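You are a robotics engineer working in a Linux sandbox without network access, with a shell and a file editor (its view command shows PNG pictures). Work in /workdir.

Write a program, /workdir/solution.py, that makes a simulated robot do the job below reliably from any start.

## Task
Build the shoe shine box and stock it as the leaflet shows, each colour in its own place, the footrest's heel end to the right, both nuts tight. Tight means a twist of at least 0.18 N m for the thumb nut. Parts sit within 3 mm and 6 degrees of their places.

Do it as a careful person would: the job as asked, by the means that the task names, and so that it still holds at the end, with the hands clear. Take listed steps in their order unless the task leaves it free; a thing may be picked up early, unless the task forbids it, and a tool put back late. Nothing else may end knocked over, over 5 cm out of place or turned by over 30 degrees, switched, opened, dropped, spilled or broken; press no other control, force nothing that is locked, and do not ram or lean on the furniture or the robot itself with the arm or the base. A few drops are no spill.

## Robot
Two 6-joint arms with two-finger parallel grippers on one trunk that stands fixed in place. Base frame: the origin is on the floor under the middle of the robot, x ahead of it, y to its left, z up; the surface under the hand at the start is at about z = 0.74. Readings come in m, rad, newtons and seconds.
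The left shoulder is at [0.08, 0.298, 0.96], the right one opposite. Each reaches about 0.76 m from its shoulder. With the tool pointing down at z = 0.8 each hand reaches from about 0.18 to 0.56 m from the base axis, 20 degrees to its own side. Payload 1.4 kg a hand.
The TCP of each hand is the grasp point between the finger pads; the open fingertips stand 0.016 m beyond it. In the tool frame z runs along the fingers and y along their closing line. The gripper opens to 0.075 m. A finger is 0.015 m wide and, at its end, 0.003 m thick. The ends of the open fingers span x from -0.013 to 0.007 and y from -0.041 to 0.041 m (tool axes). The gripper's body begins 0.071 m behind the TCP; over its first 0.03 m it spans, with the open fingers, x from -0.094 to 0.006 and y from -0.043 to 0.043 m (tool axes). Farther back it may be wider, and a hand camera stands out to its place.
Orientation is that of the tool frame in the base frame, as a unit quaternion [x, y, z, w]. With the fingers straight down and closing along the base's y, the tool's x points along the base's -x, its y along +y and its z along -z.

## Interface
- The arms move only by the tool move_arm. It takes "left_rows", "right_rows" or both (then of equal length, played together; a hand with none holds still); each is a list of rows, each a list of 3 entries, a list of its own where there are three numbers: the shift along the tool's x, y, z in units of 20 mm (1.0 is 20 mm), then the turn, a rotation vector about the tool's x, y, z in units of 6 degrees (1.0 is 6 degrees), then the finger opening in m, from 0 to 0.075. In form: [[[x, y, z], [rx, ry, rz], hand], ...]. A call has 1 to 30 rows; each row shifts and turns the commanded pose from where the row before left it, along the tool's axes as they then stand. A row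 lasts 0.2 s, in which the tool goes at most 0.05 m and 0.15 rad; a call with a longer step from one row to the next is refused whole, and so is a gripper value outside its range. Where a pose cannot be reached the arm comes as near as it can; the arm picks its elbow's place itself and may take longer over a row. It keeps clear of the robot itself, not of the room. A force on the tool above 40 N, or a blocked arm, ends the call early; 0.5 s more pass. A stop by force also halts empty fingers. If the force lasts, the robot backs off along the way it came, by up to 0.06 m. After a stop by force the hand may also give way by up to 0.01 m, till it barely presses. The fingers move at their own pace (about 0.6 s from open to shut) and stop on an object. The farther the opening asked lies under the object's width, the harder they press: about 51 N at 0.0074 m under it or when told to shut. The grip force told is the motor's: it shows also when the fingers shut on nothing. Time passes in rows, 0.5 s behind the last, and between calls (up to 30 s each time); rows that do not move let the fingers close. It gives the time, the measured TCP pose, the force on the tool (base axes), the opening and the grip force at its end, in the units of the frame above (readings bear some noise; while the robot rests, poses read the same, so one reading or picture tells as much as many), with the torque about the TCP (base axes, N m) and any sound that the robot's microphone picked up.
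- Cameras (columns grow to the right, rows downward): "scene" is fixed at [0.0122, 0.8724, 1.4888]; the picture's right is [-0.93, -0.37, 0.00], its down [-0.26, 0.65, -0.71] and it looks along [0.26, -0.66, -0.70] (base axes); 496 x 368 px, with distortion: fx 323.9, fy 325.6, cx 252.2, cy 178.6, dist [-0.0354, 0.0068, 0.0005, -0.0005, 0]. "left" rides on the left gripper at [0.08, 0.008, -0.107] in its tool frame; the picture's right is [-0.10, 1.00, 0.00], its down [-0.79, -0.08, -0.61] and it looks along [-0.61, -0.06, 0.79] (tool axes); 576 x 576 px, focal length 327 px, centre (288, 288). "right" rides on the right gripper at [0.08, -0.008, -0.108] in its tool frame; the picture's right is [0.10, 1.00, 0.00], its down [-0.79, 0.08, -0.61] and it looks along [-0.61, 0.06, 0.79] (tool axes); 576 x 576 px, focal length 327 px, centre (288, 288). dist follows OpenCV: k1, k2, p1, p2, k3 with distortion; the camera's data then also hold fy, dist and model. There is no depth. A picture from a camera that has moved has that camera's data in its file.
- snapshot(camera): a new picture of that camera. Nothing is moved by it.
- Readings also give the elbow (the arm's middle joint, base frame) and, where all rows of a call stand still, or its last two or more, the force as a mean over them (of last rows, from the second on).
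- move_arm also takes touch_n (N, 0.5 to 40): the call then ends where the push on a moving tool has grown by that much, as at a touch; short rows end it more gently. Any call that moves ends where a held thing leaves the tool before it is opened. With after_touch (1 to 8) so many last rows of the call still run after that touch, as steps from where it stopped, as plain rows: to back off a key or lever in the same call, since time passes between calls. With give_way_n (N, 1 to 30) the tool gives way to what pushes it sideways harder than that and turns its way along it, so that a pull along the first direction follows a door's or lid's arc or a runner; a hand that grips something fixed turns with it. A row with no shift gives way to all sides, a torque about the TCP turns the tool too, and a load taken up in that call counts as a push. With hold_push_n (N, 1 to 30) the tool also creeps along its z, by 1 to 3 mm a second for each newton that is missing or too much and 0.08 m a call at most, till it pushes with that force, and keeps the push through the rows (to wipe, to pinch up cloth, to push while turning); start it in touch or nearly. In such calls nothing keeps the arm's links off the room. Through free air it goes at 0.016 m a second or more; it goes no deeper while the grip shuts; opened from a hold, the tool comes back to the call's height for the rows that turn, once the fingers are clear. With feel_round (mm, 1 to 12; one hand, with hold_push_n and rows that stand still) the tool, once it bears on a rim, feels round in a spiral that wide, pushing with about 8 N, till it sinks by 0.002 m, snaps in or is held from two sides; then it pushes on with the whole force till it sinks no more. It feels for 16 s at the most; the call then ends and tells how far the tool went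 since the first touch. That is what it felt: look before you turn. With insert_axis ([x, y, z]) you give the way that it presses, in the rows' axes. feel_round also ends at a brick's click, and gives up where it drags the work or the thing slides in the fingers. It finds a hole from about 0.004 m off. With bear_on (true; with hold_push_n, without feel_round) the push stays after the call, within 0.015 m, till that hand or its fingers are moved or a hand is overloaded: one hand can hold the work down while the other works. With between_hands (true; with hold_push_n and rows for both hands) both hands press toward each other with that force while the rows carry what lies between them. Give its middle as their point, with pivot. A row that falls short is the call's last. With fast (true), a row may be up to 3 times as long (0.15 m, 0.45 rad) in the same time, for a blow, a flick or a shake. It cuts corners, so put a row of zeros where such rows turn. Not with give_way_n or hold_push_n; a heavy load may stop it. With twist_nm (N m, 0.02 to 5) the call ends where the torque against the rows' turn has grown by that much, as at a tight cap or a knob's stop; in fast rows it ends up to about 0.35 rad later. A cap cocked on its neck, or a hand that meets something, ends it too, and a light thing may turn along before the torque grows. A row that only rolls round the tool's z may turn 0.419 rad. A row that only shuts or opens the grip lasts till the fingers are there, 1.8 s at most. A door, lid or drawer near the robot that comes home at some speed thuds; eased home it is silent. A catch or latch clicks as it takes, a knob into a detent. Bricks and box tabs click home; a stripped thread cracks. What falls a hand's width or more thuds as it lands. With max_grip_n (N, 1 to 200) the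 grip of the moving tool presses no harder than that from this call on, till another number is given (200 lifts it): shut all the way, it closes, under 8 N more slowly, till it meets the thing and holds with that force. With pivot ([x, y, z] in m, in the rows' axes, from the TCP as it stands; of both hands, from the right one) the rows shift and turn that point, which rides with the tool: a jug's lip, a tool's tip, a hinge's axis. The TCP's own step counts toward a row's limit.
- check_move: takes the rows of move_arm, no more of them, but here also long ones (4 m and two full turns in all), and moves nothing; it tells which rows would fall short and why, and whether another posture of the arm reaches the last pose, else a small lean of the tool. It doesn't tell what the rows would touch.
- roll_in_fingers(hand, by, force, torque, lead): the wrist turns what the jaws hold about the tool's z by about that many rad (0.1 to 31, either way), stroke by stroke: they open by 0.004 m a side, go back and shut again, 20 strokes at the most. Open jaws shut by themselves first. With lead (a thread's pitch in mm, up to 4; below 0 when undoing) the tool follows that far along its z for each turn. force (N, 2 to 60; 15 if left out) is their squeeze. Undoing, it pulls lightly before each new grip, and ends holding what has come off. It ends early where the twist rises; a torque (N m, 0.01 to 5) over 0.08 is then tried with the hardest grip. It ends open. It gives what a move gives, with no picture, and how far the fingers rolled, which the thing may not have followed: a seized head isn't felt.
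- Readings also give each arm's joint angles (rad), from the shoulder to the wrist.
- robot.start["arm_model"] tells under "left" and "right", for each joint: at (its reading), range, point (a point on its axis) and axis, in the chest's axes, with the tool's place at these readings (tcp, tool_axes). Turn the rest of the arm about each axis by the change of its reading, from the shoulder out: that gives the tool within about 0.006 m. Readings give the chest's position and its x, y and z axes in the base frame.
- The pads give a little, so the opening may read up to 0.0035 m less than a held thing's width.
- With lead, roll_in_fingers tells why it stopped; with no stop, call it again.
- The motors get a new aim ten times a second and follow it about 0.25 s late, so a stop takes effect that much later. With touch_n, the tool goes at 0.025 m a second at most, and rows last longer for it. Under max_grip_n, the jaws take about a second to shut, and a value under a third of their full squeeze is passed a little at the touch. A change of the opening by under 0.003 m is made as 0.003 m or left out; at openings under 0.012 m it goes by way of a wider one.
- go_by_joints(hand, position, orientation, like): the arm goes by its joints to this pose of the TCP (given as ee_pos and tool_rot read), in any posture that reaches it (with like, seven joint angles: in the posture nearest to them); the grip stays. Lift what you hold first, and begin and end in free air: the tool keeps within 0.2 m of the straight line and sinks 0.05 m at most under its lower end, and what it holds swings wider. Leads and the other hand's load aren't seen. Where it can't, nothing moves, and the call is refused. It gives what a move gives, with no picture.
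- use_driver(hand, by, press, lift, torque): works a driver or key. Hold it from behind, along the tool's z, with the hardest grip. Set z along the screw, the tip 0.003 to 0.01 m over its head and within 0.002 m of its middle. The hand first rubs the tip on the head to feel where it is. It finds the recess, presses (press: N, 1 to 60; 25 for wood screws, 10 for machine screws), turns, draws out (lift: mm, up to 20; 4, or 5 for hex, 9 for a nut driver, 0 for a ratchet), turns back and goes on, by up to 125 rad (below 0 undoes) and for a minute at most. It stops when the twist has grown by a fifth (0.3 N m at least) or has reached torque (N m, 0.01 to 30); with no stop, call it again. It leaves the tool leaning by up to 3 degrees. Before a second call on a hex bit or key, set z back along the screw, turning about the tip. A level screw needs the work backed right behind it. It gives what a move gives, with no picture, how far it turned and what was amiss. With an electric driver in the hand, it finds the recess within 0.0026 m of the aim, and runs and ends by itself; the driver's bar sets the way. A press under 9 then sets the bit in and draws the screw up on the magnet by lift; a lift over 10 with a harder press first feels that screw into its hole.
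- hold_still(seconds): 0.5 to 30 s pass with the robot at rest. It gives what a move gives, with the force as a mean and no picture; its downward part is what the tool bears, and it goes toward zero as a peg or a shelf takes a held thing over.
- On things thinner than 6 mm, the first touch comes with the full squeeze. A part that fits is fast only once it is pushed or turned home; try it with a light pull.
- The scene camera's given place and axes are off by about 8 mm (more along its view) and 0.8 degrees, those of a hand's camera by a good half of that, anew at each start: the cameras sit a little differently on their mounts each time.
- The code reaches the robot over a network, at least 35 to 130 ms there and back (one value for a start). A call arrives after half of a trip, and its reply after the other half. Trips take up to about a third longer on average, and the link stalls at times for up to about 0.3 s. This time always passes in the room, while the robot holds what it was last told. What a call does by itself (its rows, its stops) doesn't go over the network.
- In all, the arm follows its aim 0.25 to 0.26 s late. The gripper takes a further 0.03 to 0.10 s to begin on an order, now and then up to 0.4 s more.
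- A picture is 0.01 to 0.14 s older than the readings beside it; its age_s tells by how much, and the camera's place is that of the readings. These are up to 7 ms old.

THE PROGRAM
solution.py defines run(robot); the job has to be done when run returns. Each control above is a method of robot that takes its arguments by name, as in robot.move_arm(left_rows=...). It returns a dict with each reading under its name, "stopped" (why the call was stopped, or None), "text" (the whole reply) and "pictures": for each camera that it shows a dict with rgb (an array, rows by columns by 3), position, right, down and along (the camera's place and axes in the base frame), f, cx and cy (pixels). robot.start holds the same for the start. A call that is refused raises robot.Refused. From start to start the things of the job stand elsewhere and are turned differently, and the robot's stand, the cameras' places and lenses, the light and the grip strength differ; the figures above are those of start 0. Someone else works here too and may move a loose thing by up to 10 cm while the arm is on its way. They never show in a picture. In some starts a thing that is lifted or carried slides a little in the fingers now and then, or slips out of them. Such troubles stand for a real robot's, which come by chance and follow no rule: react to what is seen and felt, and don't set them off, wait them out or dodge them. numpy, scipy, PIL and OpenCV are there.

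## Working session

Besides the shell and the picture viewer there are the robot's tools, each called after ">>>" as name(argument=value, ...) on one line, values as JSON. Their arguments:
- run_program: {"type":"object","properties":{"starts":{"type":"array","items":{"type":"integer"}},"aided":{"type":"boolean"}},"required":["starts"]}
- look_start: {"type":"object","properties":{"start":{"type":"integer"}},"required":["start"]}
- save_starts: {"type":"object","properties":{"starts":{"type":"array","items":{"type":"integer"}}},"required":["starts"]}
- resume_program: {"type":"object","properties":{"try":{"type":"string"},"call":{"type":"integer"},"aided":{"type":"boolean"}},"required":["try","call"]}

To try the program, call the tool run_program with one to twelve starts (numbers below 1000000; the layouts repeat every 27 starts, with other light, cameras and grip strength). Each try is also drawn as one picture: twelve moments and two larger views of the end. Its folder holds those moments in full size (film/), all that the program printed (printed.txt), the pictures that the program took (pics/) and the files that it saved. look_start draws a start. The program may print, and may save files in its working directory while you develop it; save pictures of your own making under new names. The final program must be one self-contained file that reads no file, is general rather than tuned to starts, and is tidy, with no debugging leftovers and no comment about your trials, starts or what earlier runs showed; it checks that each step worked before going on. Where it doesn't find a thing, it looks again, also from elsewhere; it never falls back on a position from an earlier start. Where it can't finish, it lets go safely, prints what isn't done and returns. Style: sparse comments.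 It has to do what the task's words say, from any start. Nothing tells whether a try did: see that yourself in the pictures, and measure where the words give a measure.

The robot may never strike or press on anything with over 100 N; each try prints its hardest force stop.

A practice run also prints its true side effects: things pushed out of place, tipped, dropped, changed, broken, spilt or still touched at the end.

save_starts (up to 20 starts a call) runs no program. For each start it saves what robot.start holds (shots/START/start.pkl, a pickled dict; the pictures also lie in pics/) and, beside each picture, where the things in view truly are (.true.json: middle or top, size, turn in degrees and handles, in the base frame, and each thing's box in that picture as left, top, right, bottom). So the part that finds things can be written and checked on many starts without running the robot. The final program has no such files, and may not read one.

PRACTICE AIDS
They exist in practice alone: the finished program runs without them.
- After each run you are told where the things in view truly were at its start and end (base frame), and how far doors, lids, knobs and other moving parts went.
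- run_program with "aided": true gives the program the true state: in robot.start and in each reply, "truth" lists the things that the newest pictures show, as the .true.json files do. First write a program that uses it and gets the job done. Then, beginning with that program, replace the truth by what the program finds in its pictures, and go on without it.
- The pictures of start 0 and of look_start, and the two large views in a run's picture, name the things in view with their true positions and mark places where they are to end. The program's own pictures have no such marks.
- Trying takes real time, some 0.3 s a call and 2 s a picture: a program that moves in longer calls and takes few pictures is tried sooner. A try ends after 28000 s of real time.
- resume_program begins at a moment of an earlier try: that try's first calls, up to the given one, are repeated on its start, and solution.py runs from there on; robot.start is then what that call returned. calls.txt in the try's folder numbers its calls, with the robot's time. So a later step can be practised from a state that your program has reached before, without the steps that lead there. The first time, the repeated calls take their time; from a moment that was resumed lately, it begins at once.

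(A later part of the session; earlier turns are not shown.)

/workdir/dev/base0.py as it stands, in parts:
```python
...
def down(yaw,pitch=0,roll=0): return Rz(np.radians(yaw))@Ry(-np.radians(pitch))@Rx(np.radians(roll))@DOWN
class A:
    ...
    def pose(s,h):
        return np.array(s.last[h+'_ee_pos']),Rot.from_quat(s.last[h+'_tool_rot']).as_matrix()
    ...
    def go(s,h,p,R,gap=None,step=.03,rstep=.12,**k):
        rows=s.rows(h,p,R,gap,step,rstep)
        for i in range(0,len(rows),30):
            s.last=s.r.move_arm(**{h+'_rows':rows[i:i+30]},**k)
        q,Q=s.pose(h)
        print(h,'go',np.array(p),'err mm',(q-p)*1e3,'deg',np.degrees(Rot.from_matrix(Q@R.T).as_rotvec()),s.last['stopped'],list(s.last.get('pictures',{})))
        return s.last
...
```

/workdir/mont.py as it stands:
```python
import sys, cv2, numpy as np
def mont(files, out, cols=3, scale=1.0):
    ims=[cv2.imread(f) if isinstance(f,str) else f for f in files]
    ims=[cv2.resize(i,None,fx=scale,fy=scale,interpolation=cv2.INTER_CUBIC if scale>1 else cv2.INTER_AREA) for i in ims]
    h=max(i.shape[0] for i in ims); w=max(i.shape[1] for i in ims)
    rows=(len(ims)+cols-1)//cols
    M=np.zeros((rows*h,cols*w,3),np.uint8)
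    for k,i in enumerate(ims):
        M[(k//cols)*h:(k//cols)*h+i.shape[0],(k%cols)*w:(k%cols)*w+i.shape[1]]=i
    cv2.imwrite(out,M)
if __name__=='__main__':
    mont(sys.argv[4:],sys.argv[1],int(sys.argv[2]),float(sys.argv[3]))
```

View /workdir/tmp/a.png

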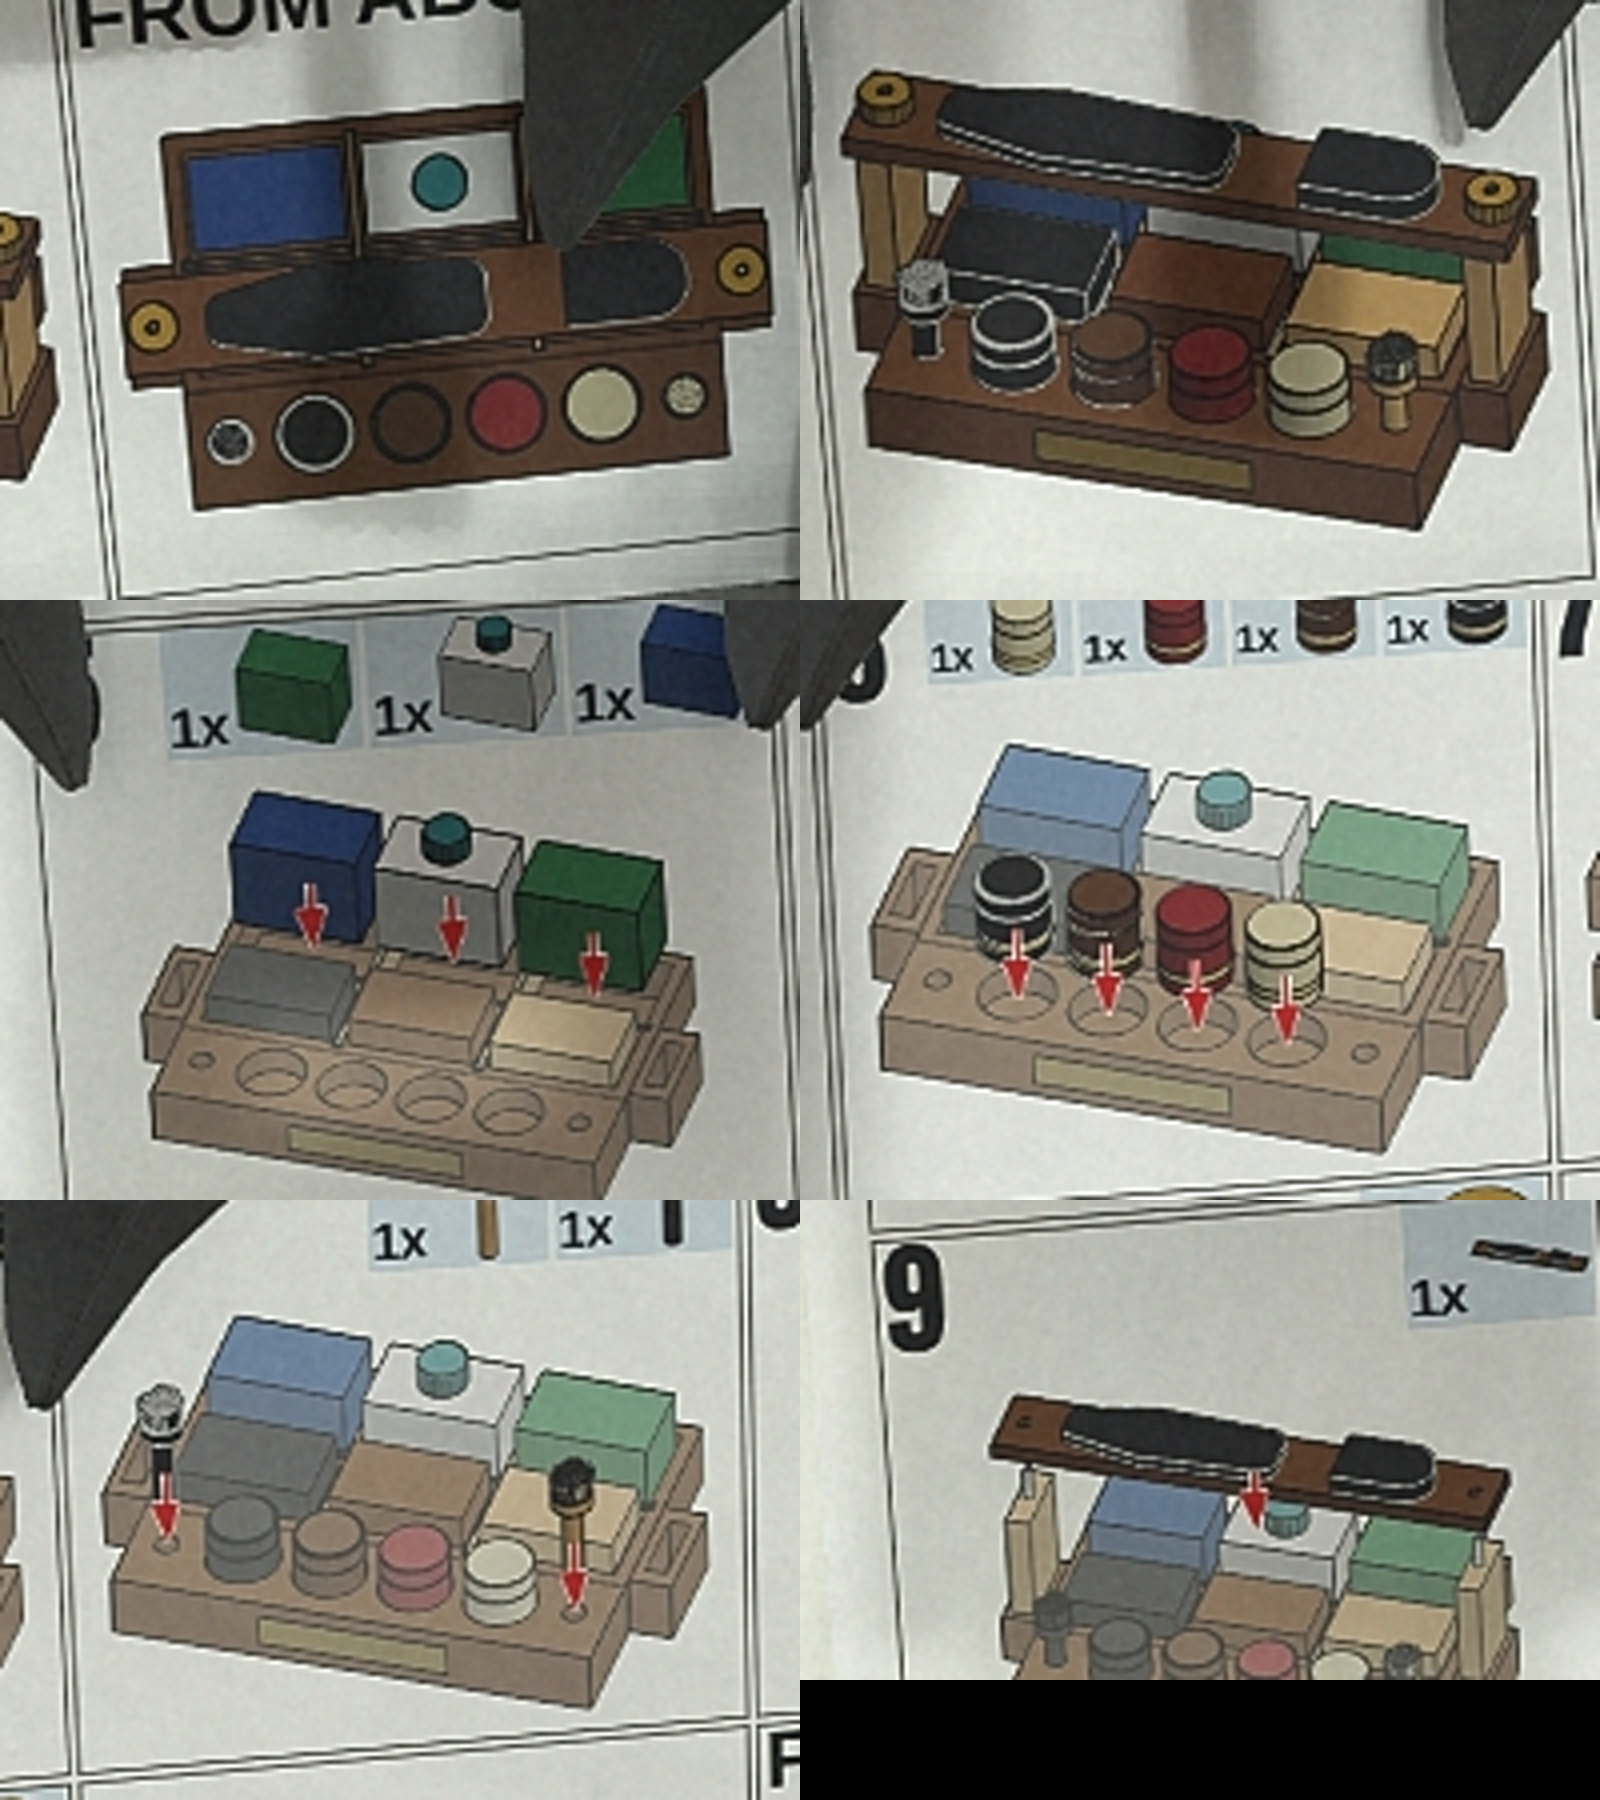

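```bash
cd /workdir; python3 - <<'E'
import pickle
for n in ['leaf00','leaf13','leaf23']:
    r=pickle.load(open(f'runs/004_start0/{n}.pkl','rb'))
    print(r['text'],r['taken'])
    for t in r['truth']: print(t)
    print({k:v for k,v in r['pictures']['left'].items() if k!='rgb'})
E
```

```text
taken 
{'name': 'shine box', 'centre': [0.364, 0.207, 0.76], 'size': [0.332, 0.194, 0.04], 'yaw': -73.0, 'tilt': 0, 'foot_top_z': [0.74, 0.78]}
{'name': 'long divider', 'centre': [0.256, 0.623, 0.761], 'size': [0.269, 0.005, 0.031], 'yaw': -164.0, 'tilt': 0, 'foot_top_z': [0.746, 0.777]}
{'name': 'short divider', 'centre': [0.196, 0.559, 0.761], 'size': [0.005, 0.123, 0.031], 'yaw': -74.0, 'tilt': 0, 'foot_top_z': [0.746, 0.777]}
{'name': 'upright', 'centre': [0.311, 0.54, 0.814], 'size': [0.016, 0.05, 0.137], 'yaw': -74.0, 'tilt': 0, 'foot_top_z': [0.746, 0.883]}
{'name': 'short divider', 'centre': [0.34, 0.6, 0.761], 'size': [0.005, 0.123, 0.031], 'yaw': -74.0, 'tilt': 0, 'foot_top_z': [0.746, 0.777]}
{'name': 'upright', 'centre': [0.392, 0.563, 0.814], 'size': [0.016, 0.05, 0.137], 'yaw': -74.0, 'tilt': 0, 'foot_top_z': [0.746, 0.883]}
{'name': 'footrest', 'centre': [0.303, 0.454, 0.767], 'size': [0.336, 0.05, 0.026], 'yaw': 16.0, 'tilt': 0, 'foot_top_z': [0.754, 0.78]}
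{'name': 'cream jar', 'centre': [0.354, -0.172, 0.767], 'size': [0.04, 0.04, 0.046], 'yaw': -118.0, 'tilt': 0, 'foot_top_z': [0.744, 0.79]}
{'name': 'cream jar', 'centre': [0.296, -0.029, 0.767], 'size': [0.04, 0.04, 0.046], 'yaw': 8.0, 'tilt': 0, 'foot_top_z': [0.744, 0.79]}
{'name': 'cream jar', 'centre': [0.368, -0.241, 0.767], 'size': [0.04, 0.04, 0.046], 'yaw': -68.0, 'tilt': 0, 'foot_top_z': [0.744, 0.79]}
{'name': 'cream jar', 'centre': [0.316, -0.082, 0.767], 'size': [0.04, 0.04, 0.046], 'yaw': -162.0, 'tilt': 0, 'foot_top_z': [0.744, 0.79]}
{'name': 'dauber', 'centre': [0.291, -0.201, 0.785], 'size': [0.024, 0.024, 0.078], 'yaw': 102.0, 'tilt': 0, 'foot_top_z': [0.746, 0.824]}
{'name': 'dauber', 'centre': [0.271, -0.103, 0.785], 'size': [0.024, 0.024, 0.078], 'yaw': 102.0, 'tilt': 0, 'foot_top_z': [0.746, 0.824]}
{'name': 'shine brush', 'centre': [0.473, -0.117, 0.768], 'size': [0.078, 0.048, 0.048], 'yaw': 40.0, 'tilt': 0, 'foot_top_z': [0.744, 0.792]}
{'name': 'shine brush', 'centre': [0.452, -0.206, 0.768], 'size': [0.078, 0.048, 0.048], 'yaw': 12.0, 'tilt': 0, 'foot_top_z': [0.744, 0.792]}
{'name': 'shine brush', 'centre': [0.4, -0.023, 0.768], 'size': [0.078, 0.048, 0.048], 'yaw': 2.0, 'tilt': 0, 'foot_top_z': [0.744, 0.792]}
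{'position': array([0.4837, 0.3665, 0.9955]), 'right': array([-0.0558,  0.9976,  0.0411]), 'down': array([ 0.4701, -0.01  ,  0.8826]), 'along': array([ 0.8809,  0.0685, -0.4683]), 'f': 327.0, 'cx': 288.0, 'cy': 288.0, 'age_s': 0.097}
taken 
{'name': 'shine box', 'centre': [0.364, 0.207, 0.76], 'size': [0.332, 0.194, 0.04], 'yaw': -73.0, 'tilt': 0, 'foot_top_z': [0.74, 0.78]}
{'name': 'long divider', 'centre': [0.256, 0.623, 0.761], 'size': [0.269, 0.005, 0.031], 'yaw': -164.0, 'tilt': 0, 'foot_top_z': [0.746, 0.777]}
{'name': 'short divider', 'centre': [0.196, 0.559, 0.761], 'size': [0.005, 0.123, 0.031], 'yaw': -74.0, 'tilt': 0, 'foot_top_z': [0.746, 0.777]}
{'name': 'upright', 'centre': [0.311, 0.54, 0.814], 'size': [0.016, 0.05, 0.137], 'yaw': -74.0, 'tilt': 0, 'foot_top_z': [0.746, 0.883]}
{'name': 'short divider', 'centre': [0.34, 0.6, 0.761], 'size': [0.005, 0.123, 0.031], 'yaw': -74.0, 'tilt': 0, 'foot_top_z': [0.746, 0.777]}
{'name': 'upright', 'centre': [0.392, 0.563, 0.814], 'size': [0.016, 0.05, 0.137], 'yaw': -74.0, 'tilt': 0, 'foot_top_z': [0.746, 0.883]}
{'name': 'footrest', 'centre': [0.303, 0.454, 0.767], 'size': [0.336, 0.05, 0.026], 'yaw': 16.0, 'tilt': 0, 'foot_top_z': [0.754, 0.78]}
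{'name': 'cream jar', 'centre': [0.354, -0.172, 0.767], 'size': [0.04, 0.04, 0.046], 'yaw': -118.0, 'tilt': 0, 'foot_top_z': [0.744, 0.79]}
{'name': 'cream jar', 'centre': [0.296, -0.029, 0.767], 'size': [0.04, 0.04, 0.046], 'yaw': 8.0, 'tilt': 0, 'foot_top_z': [0.744, 0.79]}
{'name': 'cream jar', 'centre': [0.368, -0.241, 0.767], 'size': [0.04, 0.04, 0.046], 'yaw': -68.0, 'tilt': 0, 'foot_top_z': [0.744, 0.79]}
{'name': 'cream jar', 'centre': [0.316, -0.082, 0.767], 'size': [0.04, 0.04, 0.046], 'yaw': -162.0, 'tilt': 0, 'foot_top_z': [0.744, 0.79]}
{'name': 'dauber', 'centre': [0.291, -0.201, 0.785], 'size': [0.024, 0.024, 0.078], 'yaw': 102.0, 'tilt': 0, 'foot_top_z': [0.746, 0.824]}
{'name': 'dauber', 'centre': [0.271, -0.103, 0.785], 'size': [0.024, 0.024, 0.078], 'yaw': 102.0, 'tilt': 0, 'foot_top_z': [0.746, 0.824]}
{'name': 'shine brush', 'centre': [0.473, -0.117, 0.768], 'size': [0.078, 0.048, 0.048], 'yaw': 40.0, 'tilt': 0, 'foot_top_z': [0.744, 0.792]}
{'name': 'shine brush', 'centre': [0.452, -0.206, 0.768], 'size': [0.078, 0.048, 0.048], 'yaw': 12.0, 'tilt': 0, 'foot_top_z': [0.744, 0.792]}
{'name': 'shine brush', 'centre': [0.4, -0.023, 0.768], 'size': [0.078, 0.048, 0.048], 'yaw': 2.0, 'tilt': 0, 'foot_top_z': [0.744, 0.792]}
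{'position': array([0.4716, 0.0847, 0.9057]), 'right': array([-0.0405,  0.9986,  0.0337]), 'down': array([ 0.5049, -0.0086,  0.8632]), 'along': array([ 0.8623,  0.052 , -0.5037]), 'f': 327.0, 'cx': 288.0, 'cy': 288.0, 'age_s': 0.089}
taken 
{'name': 'shine box', 'centre': [0.364, 0.207, 0.76], 'size': [0.332, 0.194, 0.04], 'yaw': -73.0, 'tilt': 0, 'foot_top_z': [0.74, 0.78]}
{'name': 'long divider', 'centre': [0.256, 0.623, 0.761], 'size': [0.269, 0.005, 0.031], 'yaw': -164.0, 'tilt': 0, 'foot_top_z': [0.746, 0.777]}
{'name': 'short divider', 'centre': [0.196, 0.559, 0.761], 'size': [0.005, 0.123, 0.031], 'yaw': -74.0, 'tilt': 0, 'foot_top_z': [0.746, 0.777]}
{'name': 'upright', 'centre': [0.311, 0.54, 0.814], 'size': [0.016, 0.05, 0.137], 'yaw': -74.0, 'tilt': 0, 'foot_top_z': [0.746, 0.883]}
{'name': 'short divider', 'centre': [0.34, 0.6, 0.761], 'size': [0.005, 0.123, 0.031], 'yaw': -74.0, 'tilt': 0, 'foot_top_z': [0.746, 0.777]}
{'name': 'upright', 'centre': [0.392, 0.563, 0.814], 'size': [0.016, 0.05, 0.137], 'yaw': -74.0, 'tilt': 0, 'foot_top_z': [0.746, 0.883]}
{'name': 'footrest', 'centre': [0.303, 0.454, 0.767], 'size': [0.336, 0.05, 0.026], 'yaw': 16.0, 'tilt': 0, 'foot_top_z': [0.754, 0.78]}
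{'name': 'cream jar', 'centre': [0.354, -0.172, 0.767], 'size': [0.04, 0.04, 0.046], 'yaw': -118.0, 'tilt': 0, 'foot_top_z': [0.744, 0.79]}
{'name': 'cream jar', 'centre': [0.296, -0.029, 0.767], 'size': [0.04, 0.04, 0.046], 'yaw': 8.0, 'tilt': 0, 'foot_top_z': [0.744, 0.79]}
{'name': 'cream jar', 'centre': [0.368, -0.241, 0.767], 'size': [0.04, 0.04, 0.046], 'yaw': -68.0, 'tilt': 0, 'foot_top_z': [0.744, 0.79]}
{'name': 'cream jar', 'centre': [0.316, -0.082, 0.767], 'size': [0.04, 0.04, 0.046], 'yaw': -162.0, 'tilt': 0, 'foot_top_z': [0.744, 0.79]}
{'name': 'dauber', 'centre': [0.291, -0.201, 0.785], 'size': [0.024, 0.024, 0.078], 'yaw': 102.0, 'tilt': 0, 'foot_top_z': [0.746, 0.824]}
{'name': 'dauber', 'centre': [0.271, -0.103, 0.785], 'size': [0.024, 0.024, 0.078], 'yaw': 102.0, 'tilt': 0, 'foot_top_z': [0.746, 0.824]}
{'name': 'shine brush', 'centre': [0.473, -0.117, 0.768], 'size': [0.078, 0.048, 0.048], 'yaw': 40.0, 'tilt': 0, 'foot_top_z': [0.744, 0.792]}
{'name': 'shine brush', 'centre': [0.452, -0.206, 0.768], 'size': [0.078, 0.048, 0.048], 'yaw': 12.0, 'tilt': 0, 'foot_top_z': [0.744, 0.792]}
{'name': 'shine brush', 'centre': [0.4, -0.023, 0.768], 'size': [0.078, 0.048, 0.048], 'yaw': 2.0, 'tilt': 0, 'foot_top_z': [0.744, 0.792]}
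{'position': array([0.4369, 0.0524, 0.8844]), 'right': array([-0.0405,  0.9987,  0.0316]), 'down': array([ 0.5076, -0.0067,  0.8615]), 'along': array([ 0.8606,  0.051 , -0.5067]), 'f': 327.0, 'cx': 288.0, 'cy': 288.0, 'age_s': 0.077}
```

```bash
cd /workdir; cat > dev/kin0.py <<'E'
class Kin:
    def __init__(s,model,chest):
        k=[0,1,3,4,5,6]
        s.at=np.array(model['at'])[k]; s.rng=np.array(model['range'])[k]
        s.pt=np.array(model['point'])[k]+chest; s.ax=np.array(model['axis'])[k]
        s.ax/=np.linalg.norm(s.ax,axis=1)[:,None]
        s.tcp=np.array(model['tcp'])+chest
        s.R=Rot.from_matrix(np.array(model['tool_axes']).T).as_matrix()
    def fk(s,q,jac=False):
        R=np.eye(3);t=np.zeros(3);P=[];A=[]
        for i in range(6):
            P.append(R@s.pt[i]+t);A.append(R@s.ax[i])
            Q=Rot.from_rotvec(s.ax[i]*(q[i]-s.at[i])).as_matrix()
            t=t+R@(s.pt[i]-Q@s.pt[i]);R=R@Q
        p=R@s.tcp+t
        if jac:
            P=np.array(P);A=np.array(A)
            return p,R@s.R,np.r_[np.cross(A,p-P).T,A.T],P,A
        return p,R@s.R
    def ik(s,p,R,q):
        q=np.array(q,float)
        for i in range(60):
            a,B,J,_,_=s.fk(q,True)
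            e=np.r_[p-a,Rot.from_matrix(R@B.T).as_rotvec()]
            if np.abs(e).max()<1e-6: break
            W=np.array([1,1,1,.2,.2,.2]);Jw=J*W[:,None]
            d=np.linalg.solve(Jw.T@Jw+1e-5*np.eye(6),Jw.T@(e*W))
            q=np.clip(q+d*min(1,.3/np.abs(d).max()),s.rng[:,0],s.rng[:,1])
        return q,np.abs(e).max()<1e-4
def Q(r,h): return np.array(r[h+'_joint angles'])[[0,1,3,4,5,6]]
CAM={'left':(np.array([.08,.008,-.107])),'right':np.array([.08,-.008,-.108])}
E
python3 - <<'E'
exec(open('dev/base0.py').read());exec(open('dev/kin0.py').read())
for n in [0,6,14,33]:
  s=pickle.load(open(f'shots/{n}/start.pkl','rb'))
  for h in ['left','right']:
    k=Kin(s['arm_model'][h],np.array(s['chest position']))
    p,R=k.fk(Q(s,h)); print(h,(p-s[h+'_ee_pos'])*1e3,np.degrees(Rot.from_matrix(R@Rot.from_quat(s[h+'_tool_rot']).as_matrix().T).as_rotvec()))
    p,R,J,P,A=k.fk(np.array([0,0,np.pi/2,0,np.pi/2,0]),True)
    if n in(0,14): print(p,R.ravel());print(np.c_[P,A])
    c=s['pictures'][h];Rt=Rot.from_quat(s[h+'_tool_rot']).as_matrix()
    print(' cam',Rt.T@(c['position']-s[h+'_ee_pos']),Rt.T@c['right'],Rt.T@c['along'],c['f'],c['cx'],c['cy'],c.get('dist'))
E
```

```text
left [ 0.0102 -0.4857 -0.062 ] [-0.0552  0.0679 -0.0019]
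[0.5653 0.2999 1.24  ] [ 0.     -0.0001  1.      0.      1.      0.0001 -1.      0.      0.    ]
[[ 0.06    0.2999  0.9191  0.      0.     -1.    ]
 [ 0.08    0.2999  0.96    0.      1.      0.    ]
 [ 0.08    0.2999  1.224   0.      1.      0.    ]
 [ 0.325   0.2999  1.284   0.      1.     -0.    ]
 [ 0.399   0.2999  1.3235  0.     -0.      1.    ]
 [ 0.4343  0.2999  1.2841 -1.     -0.0001 -0.0001]]
 cam [ 0.0795  0.0079 -0.1071] [-0.0946  0.9956  0.0012] [-0.611  -0.059   0.7895] 327.0 288.0 288.0 None
right [-0.167  -0.4852 -0.1185] [-0.0114  0.0335  0.0612]
[ 0.5653 -0.3001  1.24  ] [ 0.0001  0.      1.     -0.0001  1.     -0.     -1.     -0.0001  0.0001]
[[ 0.06   -0.3001  0.9191  0.      0.      1.    ]
 [ 0.08   -0.3001  0.96    0.0001  1.      0.    ]
 [ 0.08   -0.3001  1.224   0.0001  1.     -0.    ]
 [ 0.325  -0.3001  1.284   0.0001  1.     -0.    ]
 [ 0.399  -0.3001  1.3235  0.     -0.     -1.    ]
 [ 0.4343 -0.3001  1.284   1.     -0.0001  0.0001]]
 cam [ 0.08   -0.008  -0.1067] [0.0998 0.995  0.0014] [-0.6112  0.0601  0.7893] 327.0 288.0 288.0 None
left [-0.3301  0.0387 -0.2865] [ 0.0431 -0.0068 -0.0536]
 cam [ 0.0795  0.008  -0.1074] [-0.097   0.9953  0.0006] [-0.6106 -0.06    0.7897] 327.0 288.0 288.0 None
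right [-0.1935  0.0433  0.0446] [-0.0544 -0.024  -0.114 ]
 cam [ 0.0801 -0.0076 -0.1068] [0.0956 0.9954 0.0019] [-0.6104  0.0572  0.7901] 327.0 288.0 288.0 None
left [0.3307 0.1009 0.2466] [ 0.0082 -0.0552 -0.1067]
[0.5654 0.3002 1.24  ] [-0.     -0.0001  1.     -0.      1.      0.0001 -1.     -0.     -0.    ]
[[ 0.0601  0.3001  0.919   0.      0.     -1.    ]
 [ 0.0801  0.3001  0.9599 -0.0001  1.      0.    ]
 [ 0.08    0.3001  1.2239 -0.0001  1.     -0.    ]
 [ 0.325   0.3001  1.2839 -0.0001  1.     -0.    ]
 [ 0.3991  0.3001  1.3235  0.      0.      1.    ]
 [ 0.4343  0.3001  1.2839 -1.     -0.0001  0.    ]]
 cam [ 0.0795  0.008  -0.1076] [-0.098   0.9952  0.0007] [-0.6085 -0.0605  0.7912] 327.0 288.0 288.0 None
right [0.042  0.3168 0.0284] [ 0.0457 -0.0052 -0.0001]
[ 0.5654 -0.2999  1.2398] [-0.0001 -0.0001  1.      0.0001  1.      0.0001 -1.      0.0001 -0.0001]
[[ 0.0601 -0.2999  0.919   0.      0.      1.    ]
 [ 0.0802 -0.2999  0.9599 -0.      1.      0.    ]
 [ 0.0801 -0.2999  1.2239 -0.      1.      0.    ]
 [ 0.3251 -0.2999  1.2838 -0.      1.      0.    ]
 [ 0.3991 -0.2999  1.3233 -0.0001 -0.     -1.    ]
 [ 0.4344 -0.2999  1.2838  1.      0.0001 -0.0001]]
 cam [ 0.0801 -0.0078 -0.1069] [0.0987 0.9951 0.001 ] [-0.6092  0.0595  0.7908] 327.0 288.0 288.0 None
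left [0.1825 0.0879 0.0247] [-0.0496 -0.1193 -0.0495]
 cam [ 0.0796  0.0081 -0.1071] [-0.0964  0.9953  0.0008] [-0.6104 -0.0597  0.7898] 327.0 288.0 288.0 None
right [-0.2395  0.3536 -0.0107] [ 0.062  -0.023  -0.0035]
 cam [ 0.0803 -0.0078 -0.1066] [ 0.0995  0.9951 -0.0006] [-0.6105  0.0616  0.7895] 327.0 288.0 288.0 None
```

```bash
cd /workdir; cat > dev/surv0.py <<'E'
def camR(h):
    sg=1 if h=='left' else -1
    r=np.array([-.098*sg,.995,0]);a=np.array([-.61,-.06*sg,.79]);a/=np.linalg.norm(a);d=np.cross(a,r);d/=np.linalg.norm(d)
    return np.c_[np.cross(d,a),d,a]
class S(A):
    def __init__(s,robot):
        A.__init__(s,robot)
        s.k={h:Kin(robot.start['arm_model'][h],np.array(robot.start['chest position'])) for h in('left','right')}
    def look(s,h,name,tgt,yaw,pitch,dist,pix=(288,150),zsafe=None,roll=0):
        R=down(yaw,pitch,roll)
        ray=R@camR(h)@np.array([(pix[0]-288)/327,(pix[1]-288)/327,1]);ray/=np.linalg.norm(ray)
        p=np.array(tgt)-ray*dist-R@CAM[h]
        q,ok=s.k[h].ik(p,R,Q(s.last,h))
        if not ok: print(name,'unreachable',p);return
        if zsafe:
            p0,R0=s.pose(h)
            if p0[2]<zsafe: s.go(h,[p0[0],p0[1],zsafe],R0)
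            if p[2]<zsafe: s.go(h,[p[0],p[1],zsafe],R)
        s.go(h,p,R)
        r=s.r.snapshot(camera=h)
        d=dict(s.last);d['pictures']=r['pictures'];d['truth']=r.get('truth');d['hand']=h
        pickle.dump(d,open(name+'.pkl','wb'))
E
cat dev/base0.py dev/kin0.py dev/surv0.py > solution.py; cat >> solution.py <<'E'
def run(robot):
    a=S(robot)
    B=np.array([.364,.207,.78]);ex=np.array([np.cos(np.radians(-73)),np.sin(np.radians(-73)),0]);ey=np.array([-ex[1],ex[0],0])
    i=0
    for (u,v,yaw,pitch,d) in [(0,0,17,0,.33),(0,0,17,15,.3),(0,-.02,-73,0,.33),(0,0,80,0,.33),(-.12,0,17,0,.19),(.12,0,0,0,.19),(0,-.06,17,0,.19),(-.13,-.02,-73,10,.18),(-.13,0,100,0,.19),(.13,0,-73,0,.19),(0,.07,17,0,.19),(-.05,-.05,-40,20,.2),(0,-.09,17,35,.2)]:
        a.look('left',f'box{i}',B+ex*u+ey*v,yaw,pitch,d);i+=1
    a.go('left',[.3,.4,.98],down(0))
    i=0
    for (t,yaw,pitch,d) in [((.3,.52,.76),16,0,.33),((.3,.52,.76),106,0,.33),((.3,.52,.76),-60,0,.33),((.41,.485,.77),16,0,.26),((.21,.43,.77),16,0,.22),((.3,.454,.77),100,10,.27),((.35,.55,.8),106,30,.25),((.35,.55,.8),50,30,.25),((.256,.62,.76),106,20,.28),((.19,.56,.76),106,20,.2),((.2,.51,.76),60,10,.2),((.26,.62,.76),-50,20,.28),((.35,.55,.85),16,10,.2)]:
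        a.look('left',f'lt{i}',t,yaw,pitch,d,zsafe=.93);i+=1
    a.go('left',[.25,.45,.98],down(0))
    i=0
    for (t,yaw,pitch,d) in [((.38,-.12,.77),12,0,.33),((.4,-.12,.77),100,0,.33),((.4,-.12,.77),-60,0,.33),((.29,-.2,.78),30,15,.2),((.29,-.07,.78),40,15,.2),((.29,-.07,.78),100,25,.2),((.42,-.03,.78),40,20,.2),((.46,-.2,.78),12,20,.2),((.46,-.15,.78),100,30,.22),((.55,-.15,.8),12,25,.22),((.52,-.03,.8),30,25,.22),((.62,-.1,.8),20,30,.26)]:
        a.look('right',f'rt{i}',t,yaw,pitch,d,zsafe=.89);i+=1
    a.go('right',[.3,-.35,.98],down(0))
E
```

```text
(no output)
```

>>> run_program(starts=[0])

```text
start 0: the program ran to its end; ended at 142 s after 105 calls; force stops 0; side effects: none; picture: runs/005_start0/film.png
truly, at the start (base frame, m): shine box middle [0.364, 0.207, 0.76], turned -73.0 degrees; long divider middle [0.256, 0.623, 0.761], turned -164.0 degrees; short divider middle [0.196, 0.559, 0.761], turned -74.0 degrees; upright middle [0.311, 0.54, 0.814], turned -74.0 degrees; short divider middle [0.34, 0.6, 0.761], turned -74.0 degrees; upright middle [0.392, 0.563, 0.814], turned -74.0 degrees; footrest middle [0.303, 0.454, 0.767], turned 16.0 degrees; cream jar middle [0.354, -0.172, 0.767], turned -118.0 degrees; cream jar middle [0.296, -0.029, 0.767], turned 8.0 degrees; cream jar middle [0.368, -0.241, 0.767], turned -68.0 degrees; cream jar middle [0.316, -0.082, 0.767], turned -162.0 degrees; dauber middle [0.291, -0.201, 0.785], turned 102.0 degrees; dauber middle [0.271, -0.103, 0.785], turned 102.0 degrees; shine brush middle [0.473, -0.117, 0.768], turned 40.0 degrees; shine brush middle [0.452, -0.206, 0.768], turned 12.0 degrees; shine brush middle [0.4, -0.023, 0.768], turned 2.0 degrees
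truly, at the end (base frame, m): shine box middle [0.364, 0.207, 0.76], turned -73.0 degrees; long divider middle [0.256, 0.623, 0.761], turned -164.0 degrees; short divider middle [0.196, 0.559, 0.761], turned -74.0 degrees; upright middle [0.311, 0.54, 0.814], turned -74.0 degrees; short divider middle [0.34, 0.6, 0.761], turned -74.0 degrees; upright middle [0.392, 0.563, 0.814], turned -74.0 degrees; footrest middle [0.303, 0.454, 0.767], turned 16.0 degrees; cream jar middle [0.354, -0.172, 0.767], turned -118.0 degrees; cream jar middle [0.296, -0.029, 0.767], turned 8.0 degrees; cream jar middle [0.368, -0.241, 0.767], turned -68.0 degrees; cream jar middle [0.316, -0.082, 0.767], turned -162.0 degrees; dauber middle [0.291, -0.201, 0.785], turned 102.0 degrees; dauber middle [0.271, -0.103, 0.785], turned 102.0 degrees; shine brush middle [0.473, -0.117, 0.768], turned 40.0 degrees; shine brush middle [0.452, -0.206, 0.768], turned 12.0 degrees; shine brush middle [0.4, -0.023, 0.768], turned 2.0 degrees
351] deg [ 0.036  -0.3421  0.06  ] None []
right go [ 0.4011 -0.1245  0.9809] err mm [ 1.4995 -1.229  -4.7649] deg [-0.4816  0.8531 -0.9911] None []
right go [ 0.3974 -0.1162  0.9809] err mm [-1.6366  4.075   0.8351] deg [0.4276 0.2823 1.5903] None []
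right go [ 0.2934 -0.1946  0.89  ] err mm [ 1.0574 -1.6115  1.5   ] deg [-0.5998 -0.3351 -1.8216] None []
right go [ 0.2934 -0.1946  0.8698] err mm [1.5574 1.7885 4.7174] deg [ 0.6457 -1.1366  0.3158] None []
right go [ 0.295  -0.1928  0.89  ] err mm [ -4.7  -2.7 -10.9] deg [-0.6685  1.5995  0.0025] None []
right go [ 0.2925 -0.0641  0.89  ] err mm [0.4494 2.0729 7.6   ] deg [ 1.2147 -1.1084  0.7058] None []
right go [ 0.2925 -0.0641  0.8698] err mm [1.9494 3.1729 5.2174] deg [ 0.2425 -0.3425  0.3765] None []
right go [ 0.2944 -0.0609  0.89  ] err mm [ -4.3  -5.9 -12.3] deg [-1.2284  1.4117 -0.2317] None []
right go [ 0.2888 -0.0804  0.89  ] err mm [2.5854 3.953  3.6   ] deg [-0.1536 -1.0145 -0.2474] None []
right go [ 0.2888 -0.0804  0.8694] err mm [1.0854 1.353  8.5938] deg [ 0.6616 -0.8544  0.1013] None []
right go [ 0.2899 -0.079   0.89  ] err mm [ -4.4  -4.6 -11. ] deg [-1.202   1.3321 -0.0991] None []
right go [ 0.4164 -0.0291  0.89  ] err mm [0.1603 3.6167 9.9   ] deg [ 1.6303 -0.5603  0.7893] None []
right go [ 0.4164 -0.0291  0.8699] err mm [2.8603 2.0167 5.3633] deg [ 0.4236 -0.3137  0.0575] None []
right go [ 0.4193 -0.0271  0.89  ] err mm [-2.7 -2.2 -9.9] deg [-0.8173  0.9247 -0.0441] None []
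right go [ 0.4573 -0.1975  0.89  ] err mm [-0.0711  0.4486  0.6   ] deg [-0.0276  0.0879 -0.0018] None []
right go [ 0.4573 -0.1975  0.8699] err mm [2.7289 0.8486 9.0633] deg [ 0.2523 -1.3049 -0.0838] None []
right go [ 0.46   -0.1967  0.89  ] err mm [ -5.4  -1.3 -10.4] deg [-0.3707  1.3835 -0.0511] None []
right go [ 0.4631 -0.1818  0.89  ] err mm [ 2.2942 -0.8096  5.8   ] deg [-0.2479 -0.9495 -0.5938] None []
right go [ 0.4631 -0.1818  0.8824] err mm [ 3.2942 -1.1096  4.3321] deg [-0.1202 -0.3732 -0.1898] None []
right go [ 0.4664 -0.1829  0.89  ] err mm [-0.3 -0.1 -3.1] deg [-0.0656  0.0936 -0.0489] None []
right go [ 0.5272 -0.1523  0.9048] err mm [-1.2829 -1.1668 -1.354 ] deg [0.7461 0.3333 0.4041] None []
right go [ 0.499  -0.0393  0.9048] err mm [ 0.9794 -0.7301  1.446 ] deg [-0.1778 -0.3369 -1.0022] None []
right go [ 0.5631 -0.1192  0.9307] err mm [ 1.0279  5.272  -2.1131] deg [-0.127   0.1521  0.8573] None []
right go [ 0.3  -0.35  0.98] err mm [ 5.5  0.9 -3.1] deg [ 0.1146  0.4584 -0.2292] None []
```

```bash
cd /workdir; grep unreach runs/005_start0/printed.txt; cat > vw.py <<'E'
import sys,pickle,cv2,numpy as np
from mont import mont
def img(f,rows=400,flip=True):
    d=pickle.load(open(f,'rb'));p=list(d['pictures'].values())[0]
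    i=np.ascontiguousarray(p['rgb'][:rows,:,::-1])
    if flip: i=np.ascontiguousarray(i[::-1,::-1])
    cv2.putText(i,f.split('/')[-1][:-4],(250,20),0,.6,(0,255,255),1)
    return i
if __name__=='__main__':
    mont([img(f) for f in sys.argv[4:]],sys.argv[1],int(sys.argv[2]),float(sys.argv[3]))
E
python3 vw.py tmp/a.png 3 1 runs/005_start0/box{0,1,2,3,4,5,6,7,8,9,10,11}.pkl
```

```text
lt11 unreachable [0.2283 0.6563 0.9165]
```

View /workdir/tmp/a.png

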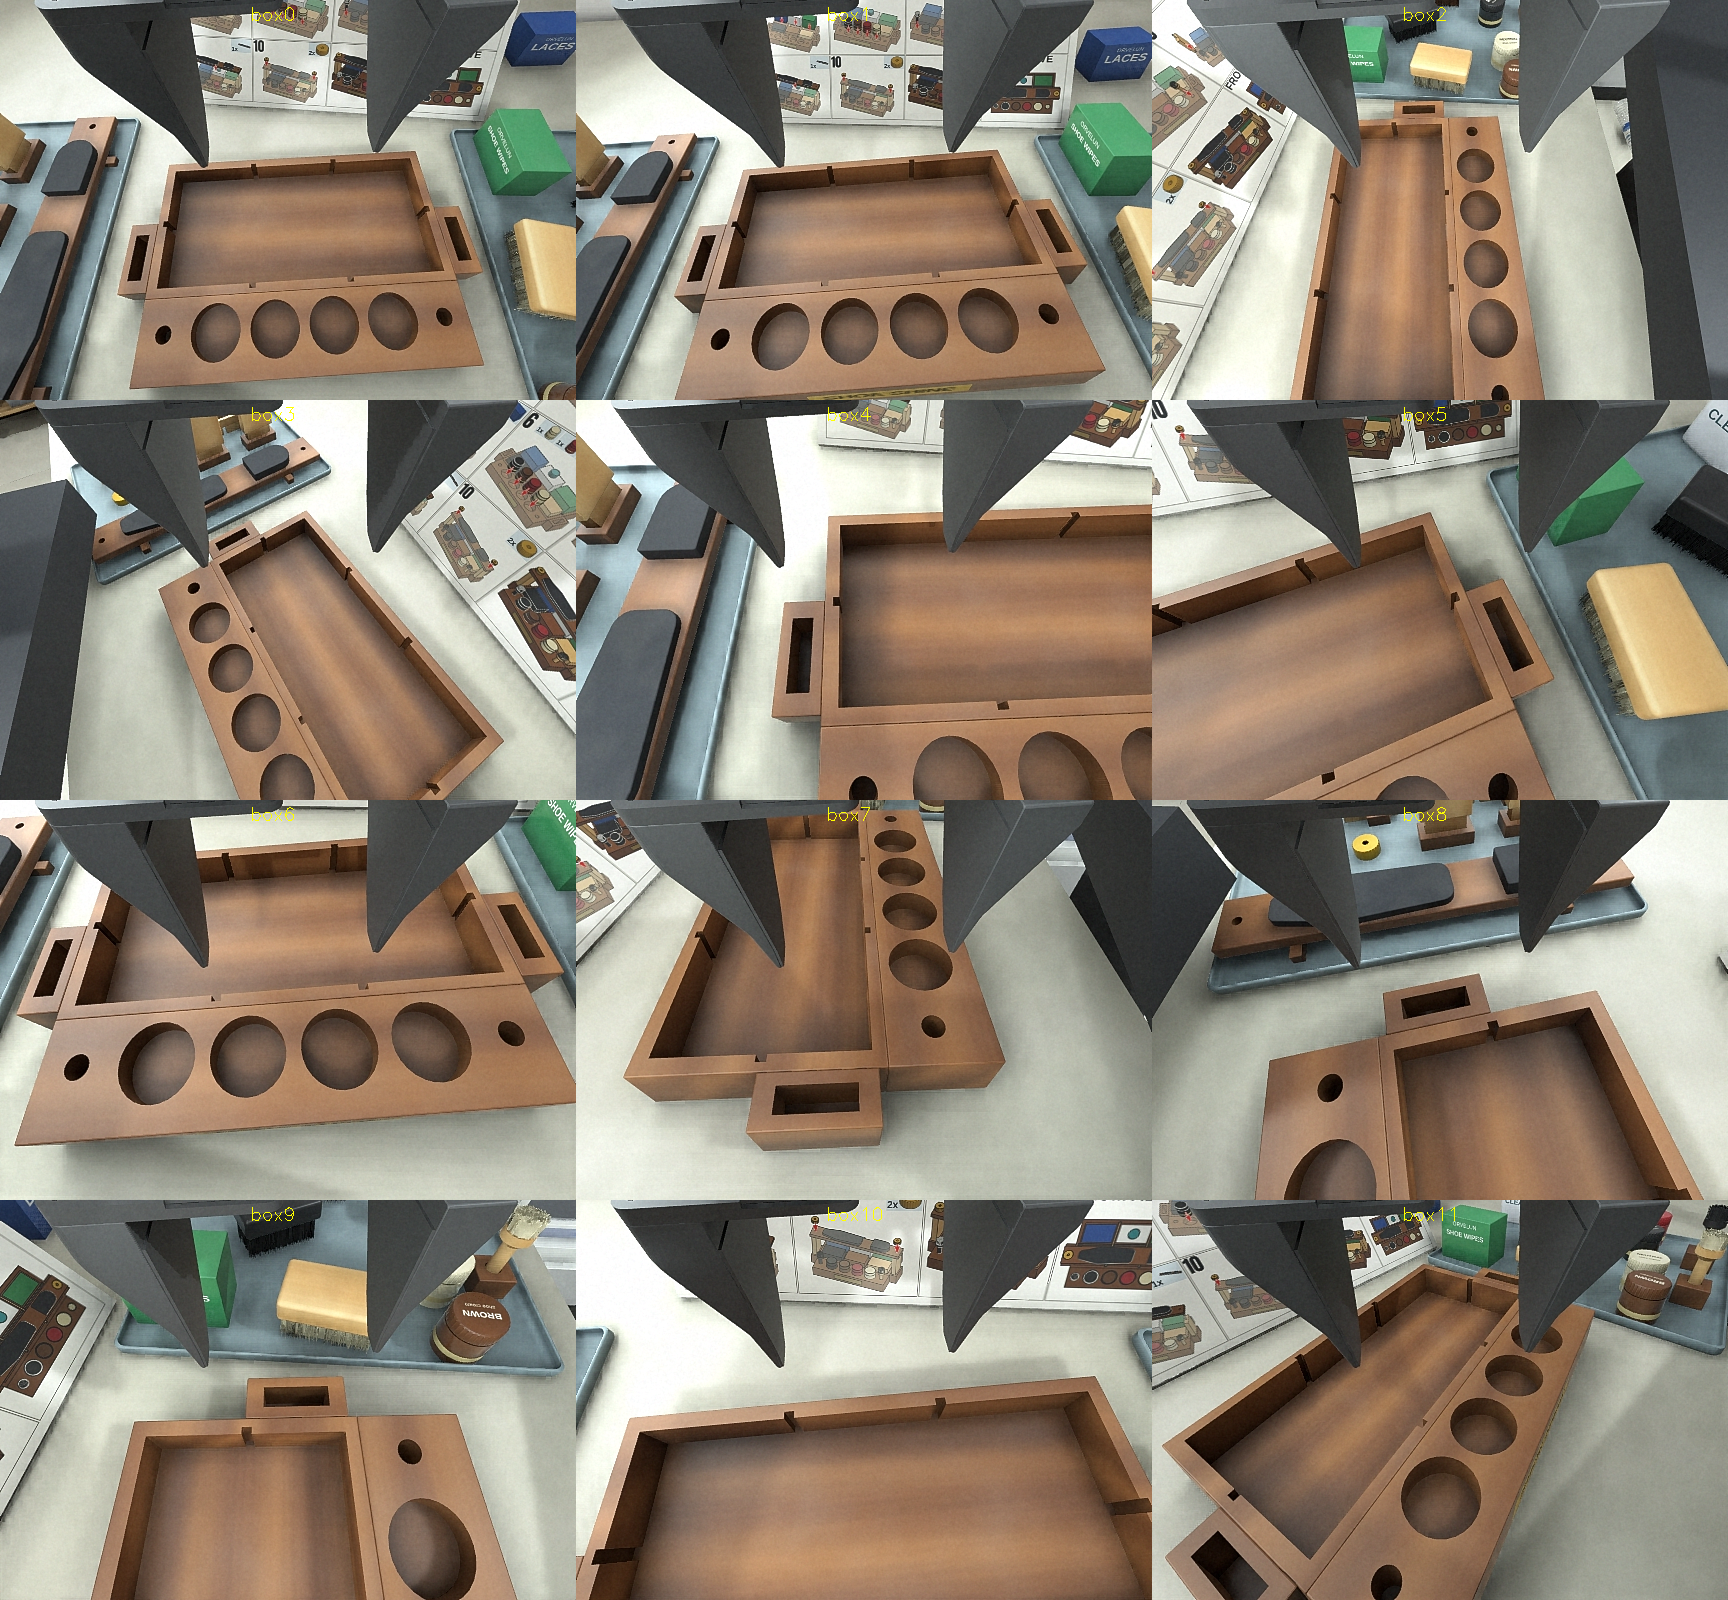

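```bash
cd /workdir; python3 vw.py tmp/a.png 3 1 runs/005_start0/lt{0,1,2,3,4,5,6,7,8,9,10,12}.pkl;  python3 vw.py tmp/b.png 3 1 runs/005_start0/rt{0,1,2,3,4,5,6,7,8,9,10,11}.pkl
```

```text
(no output)
```

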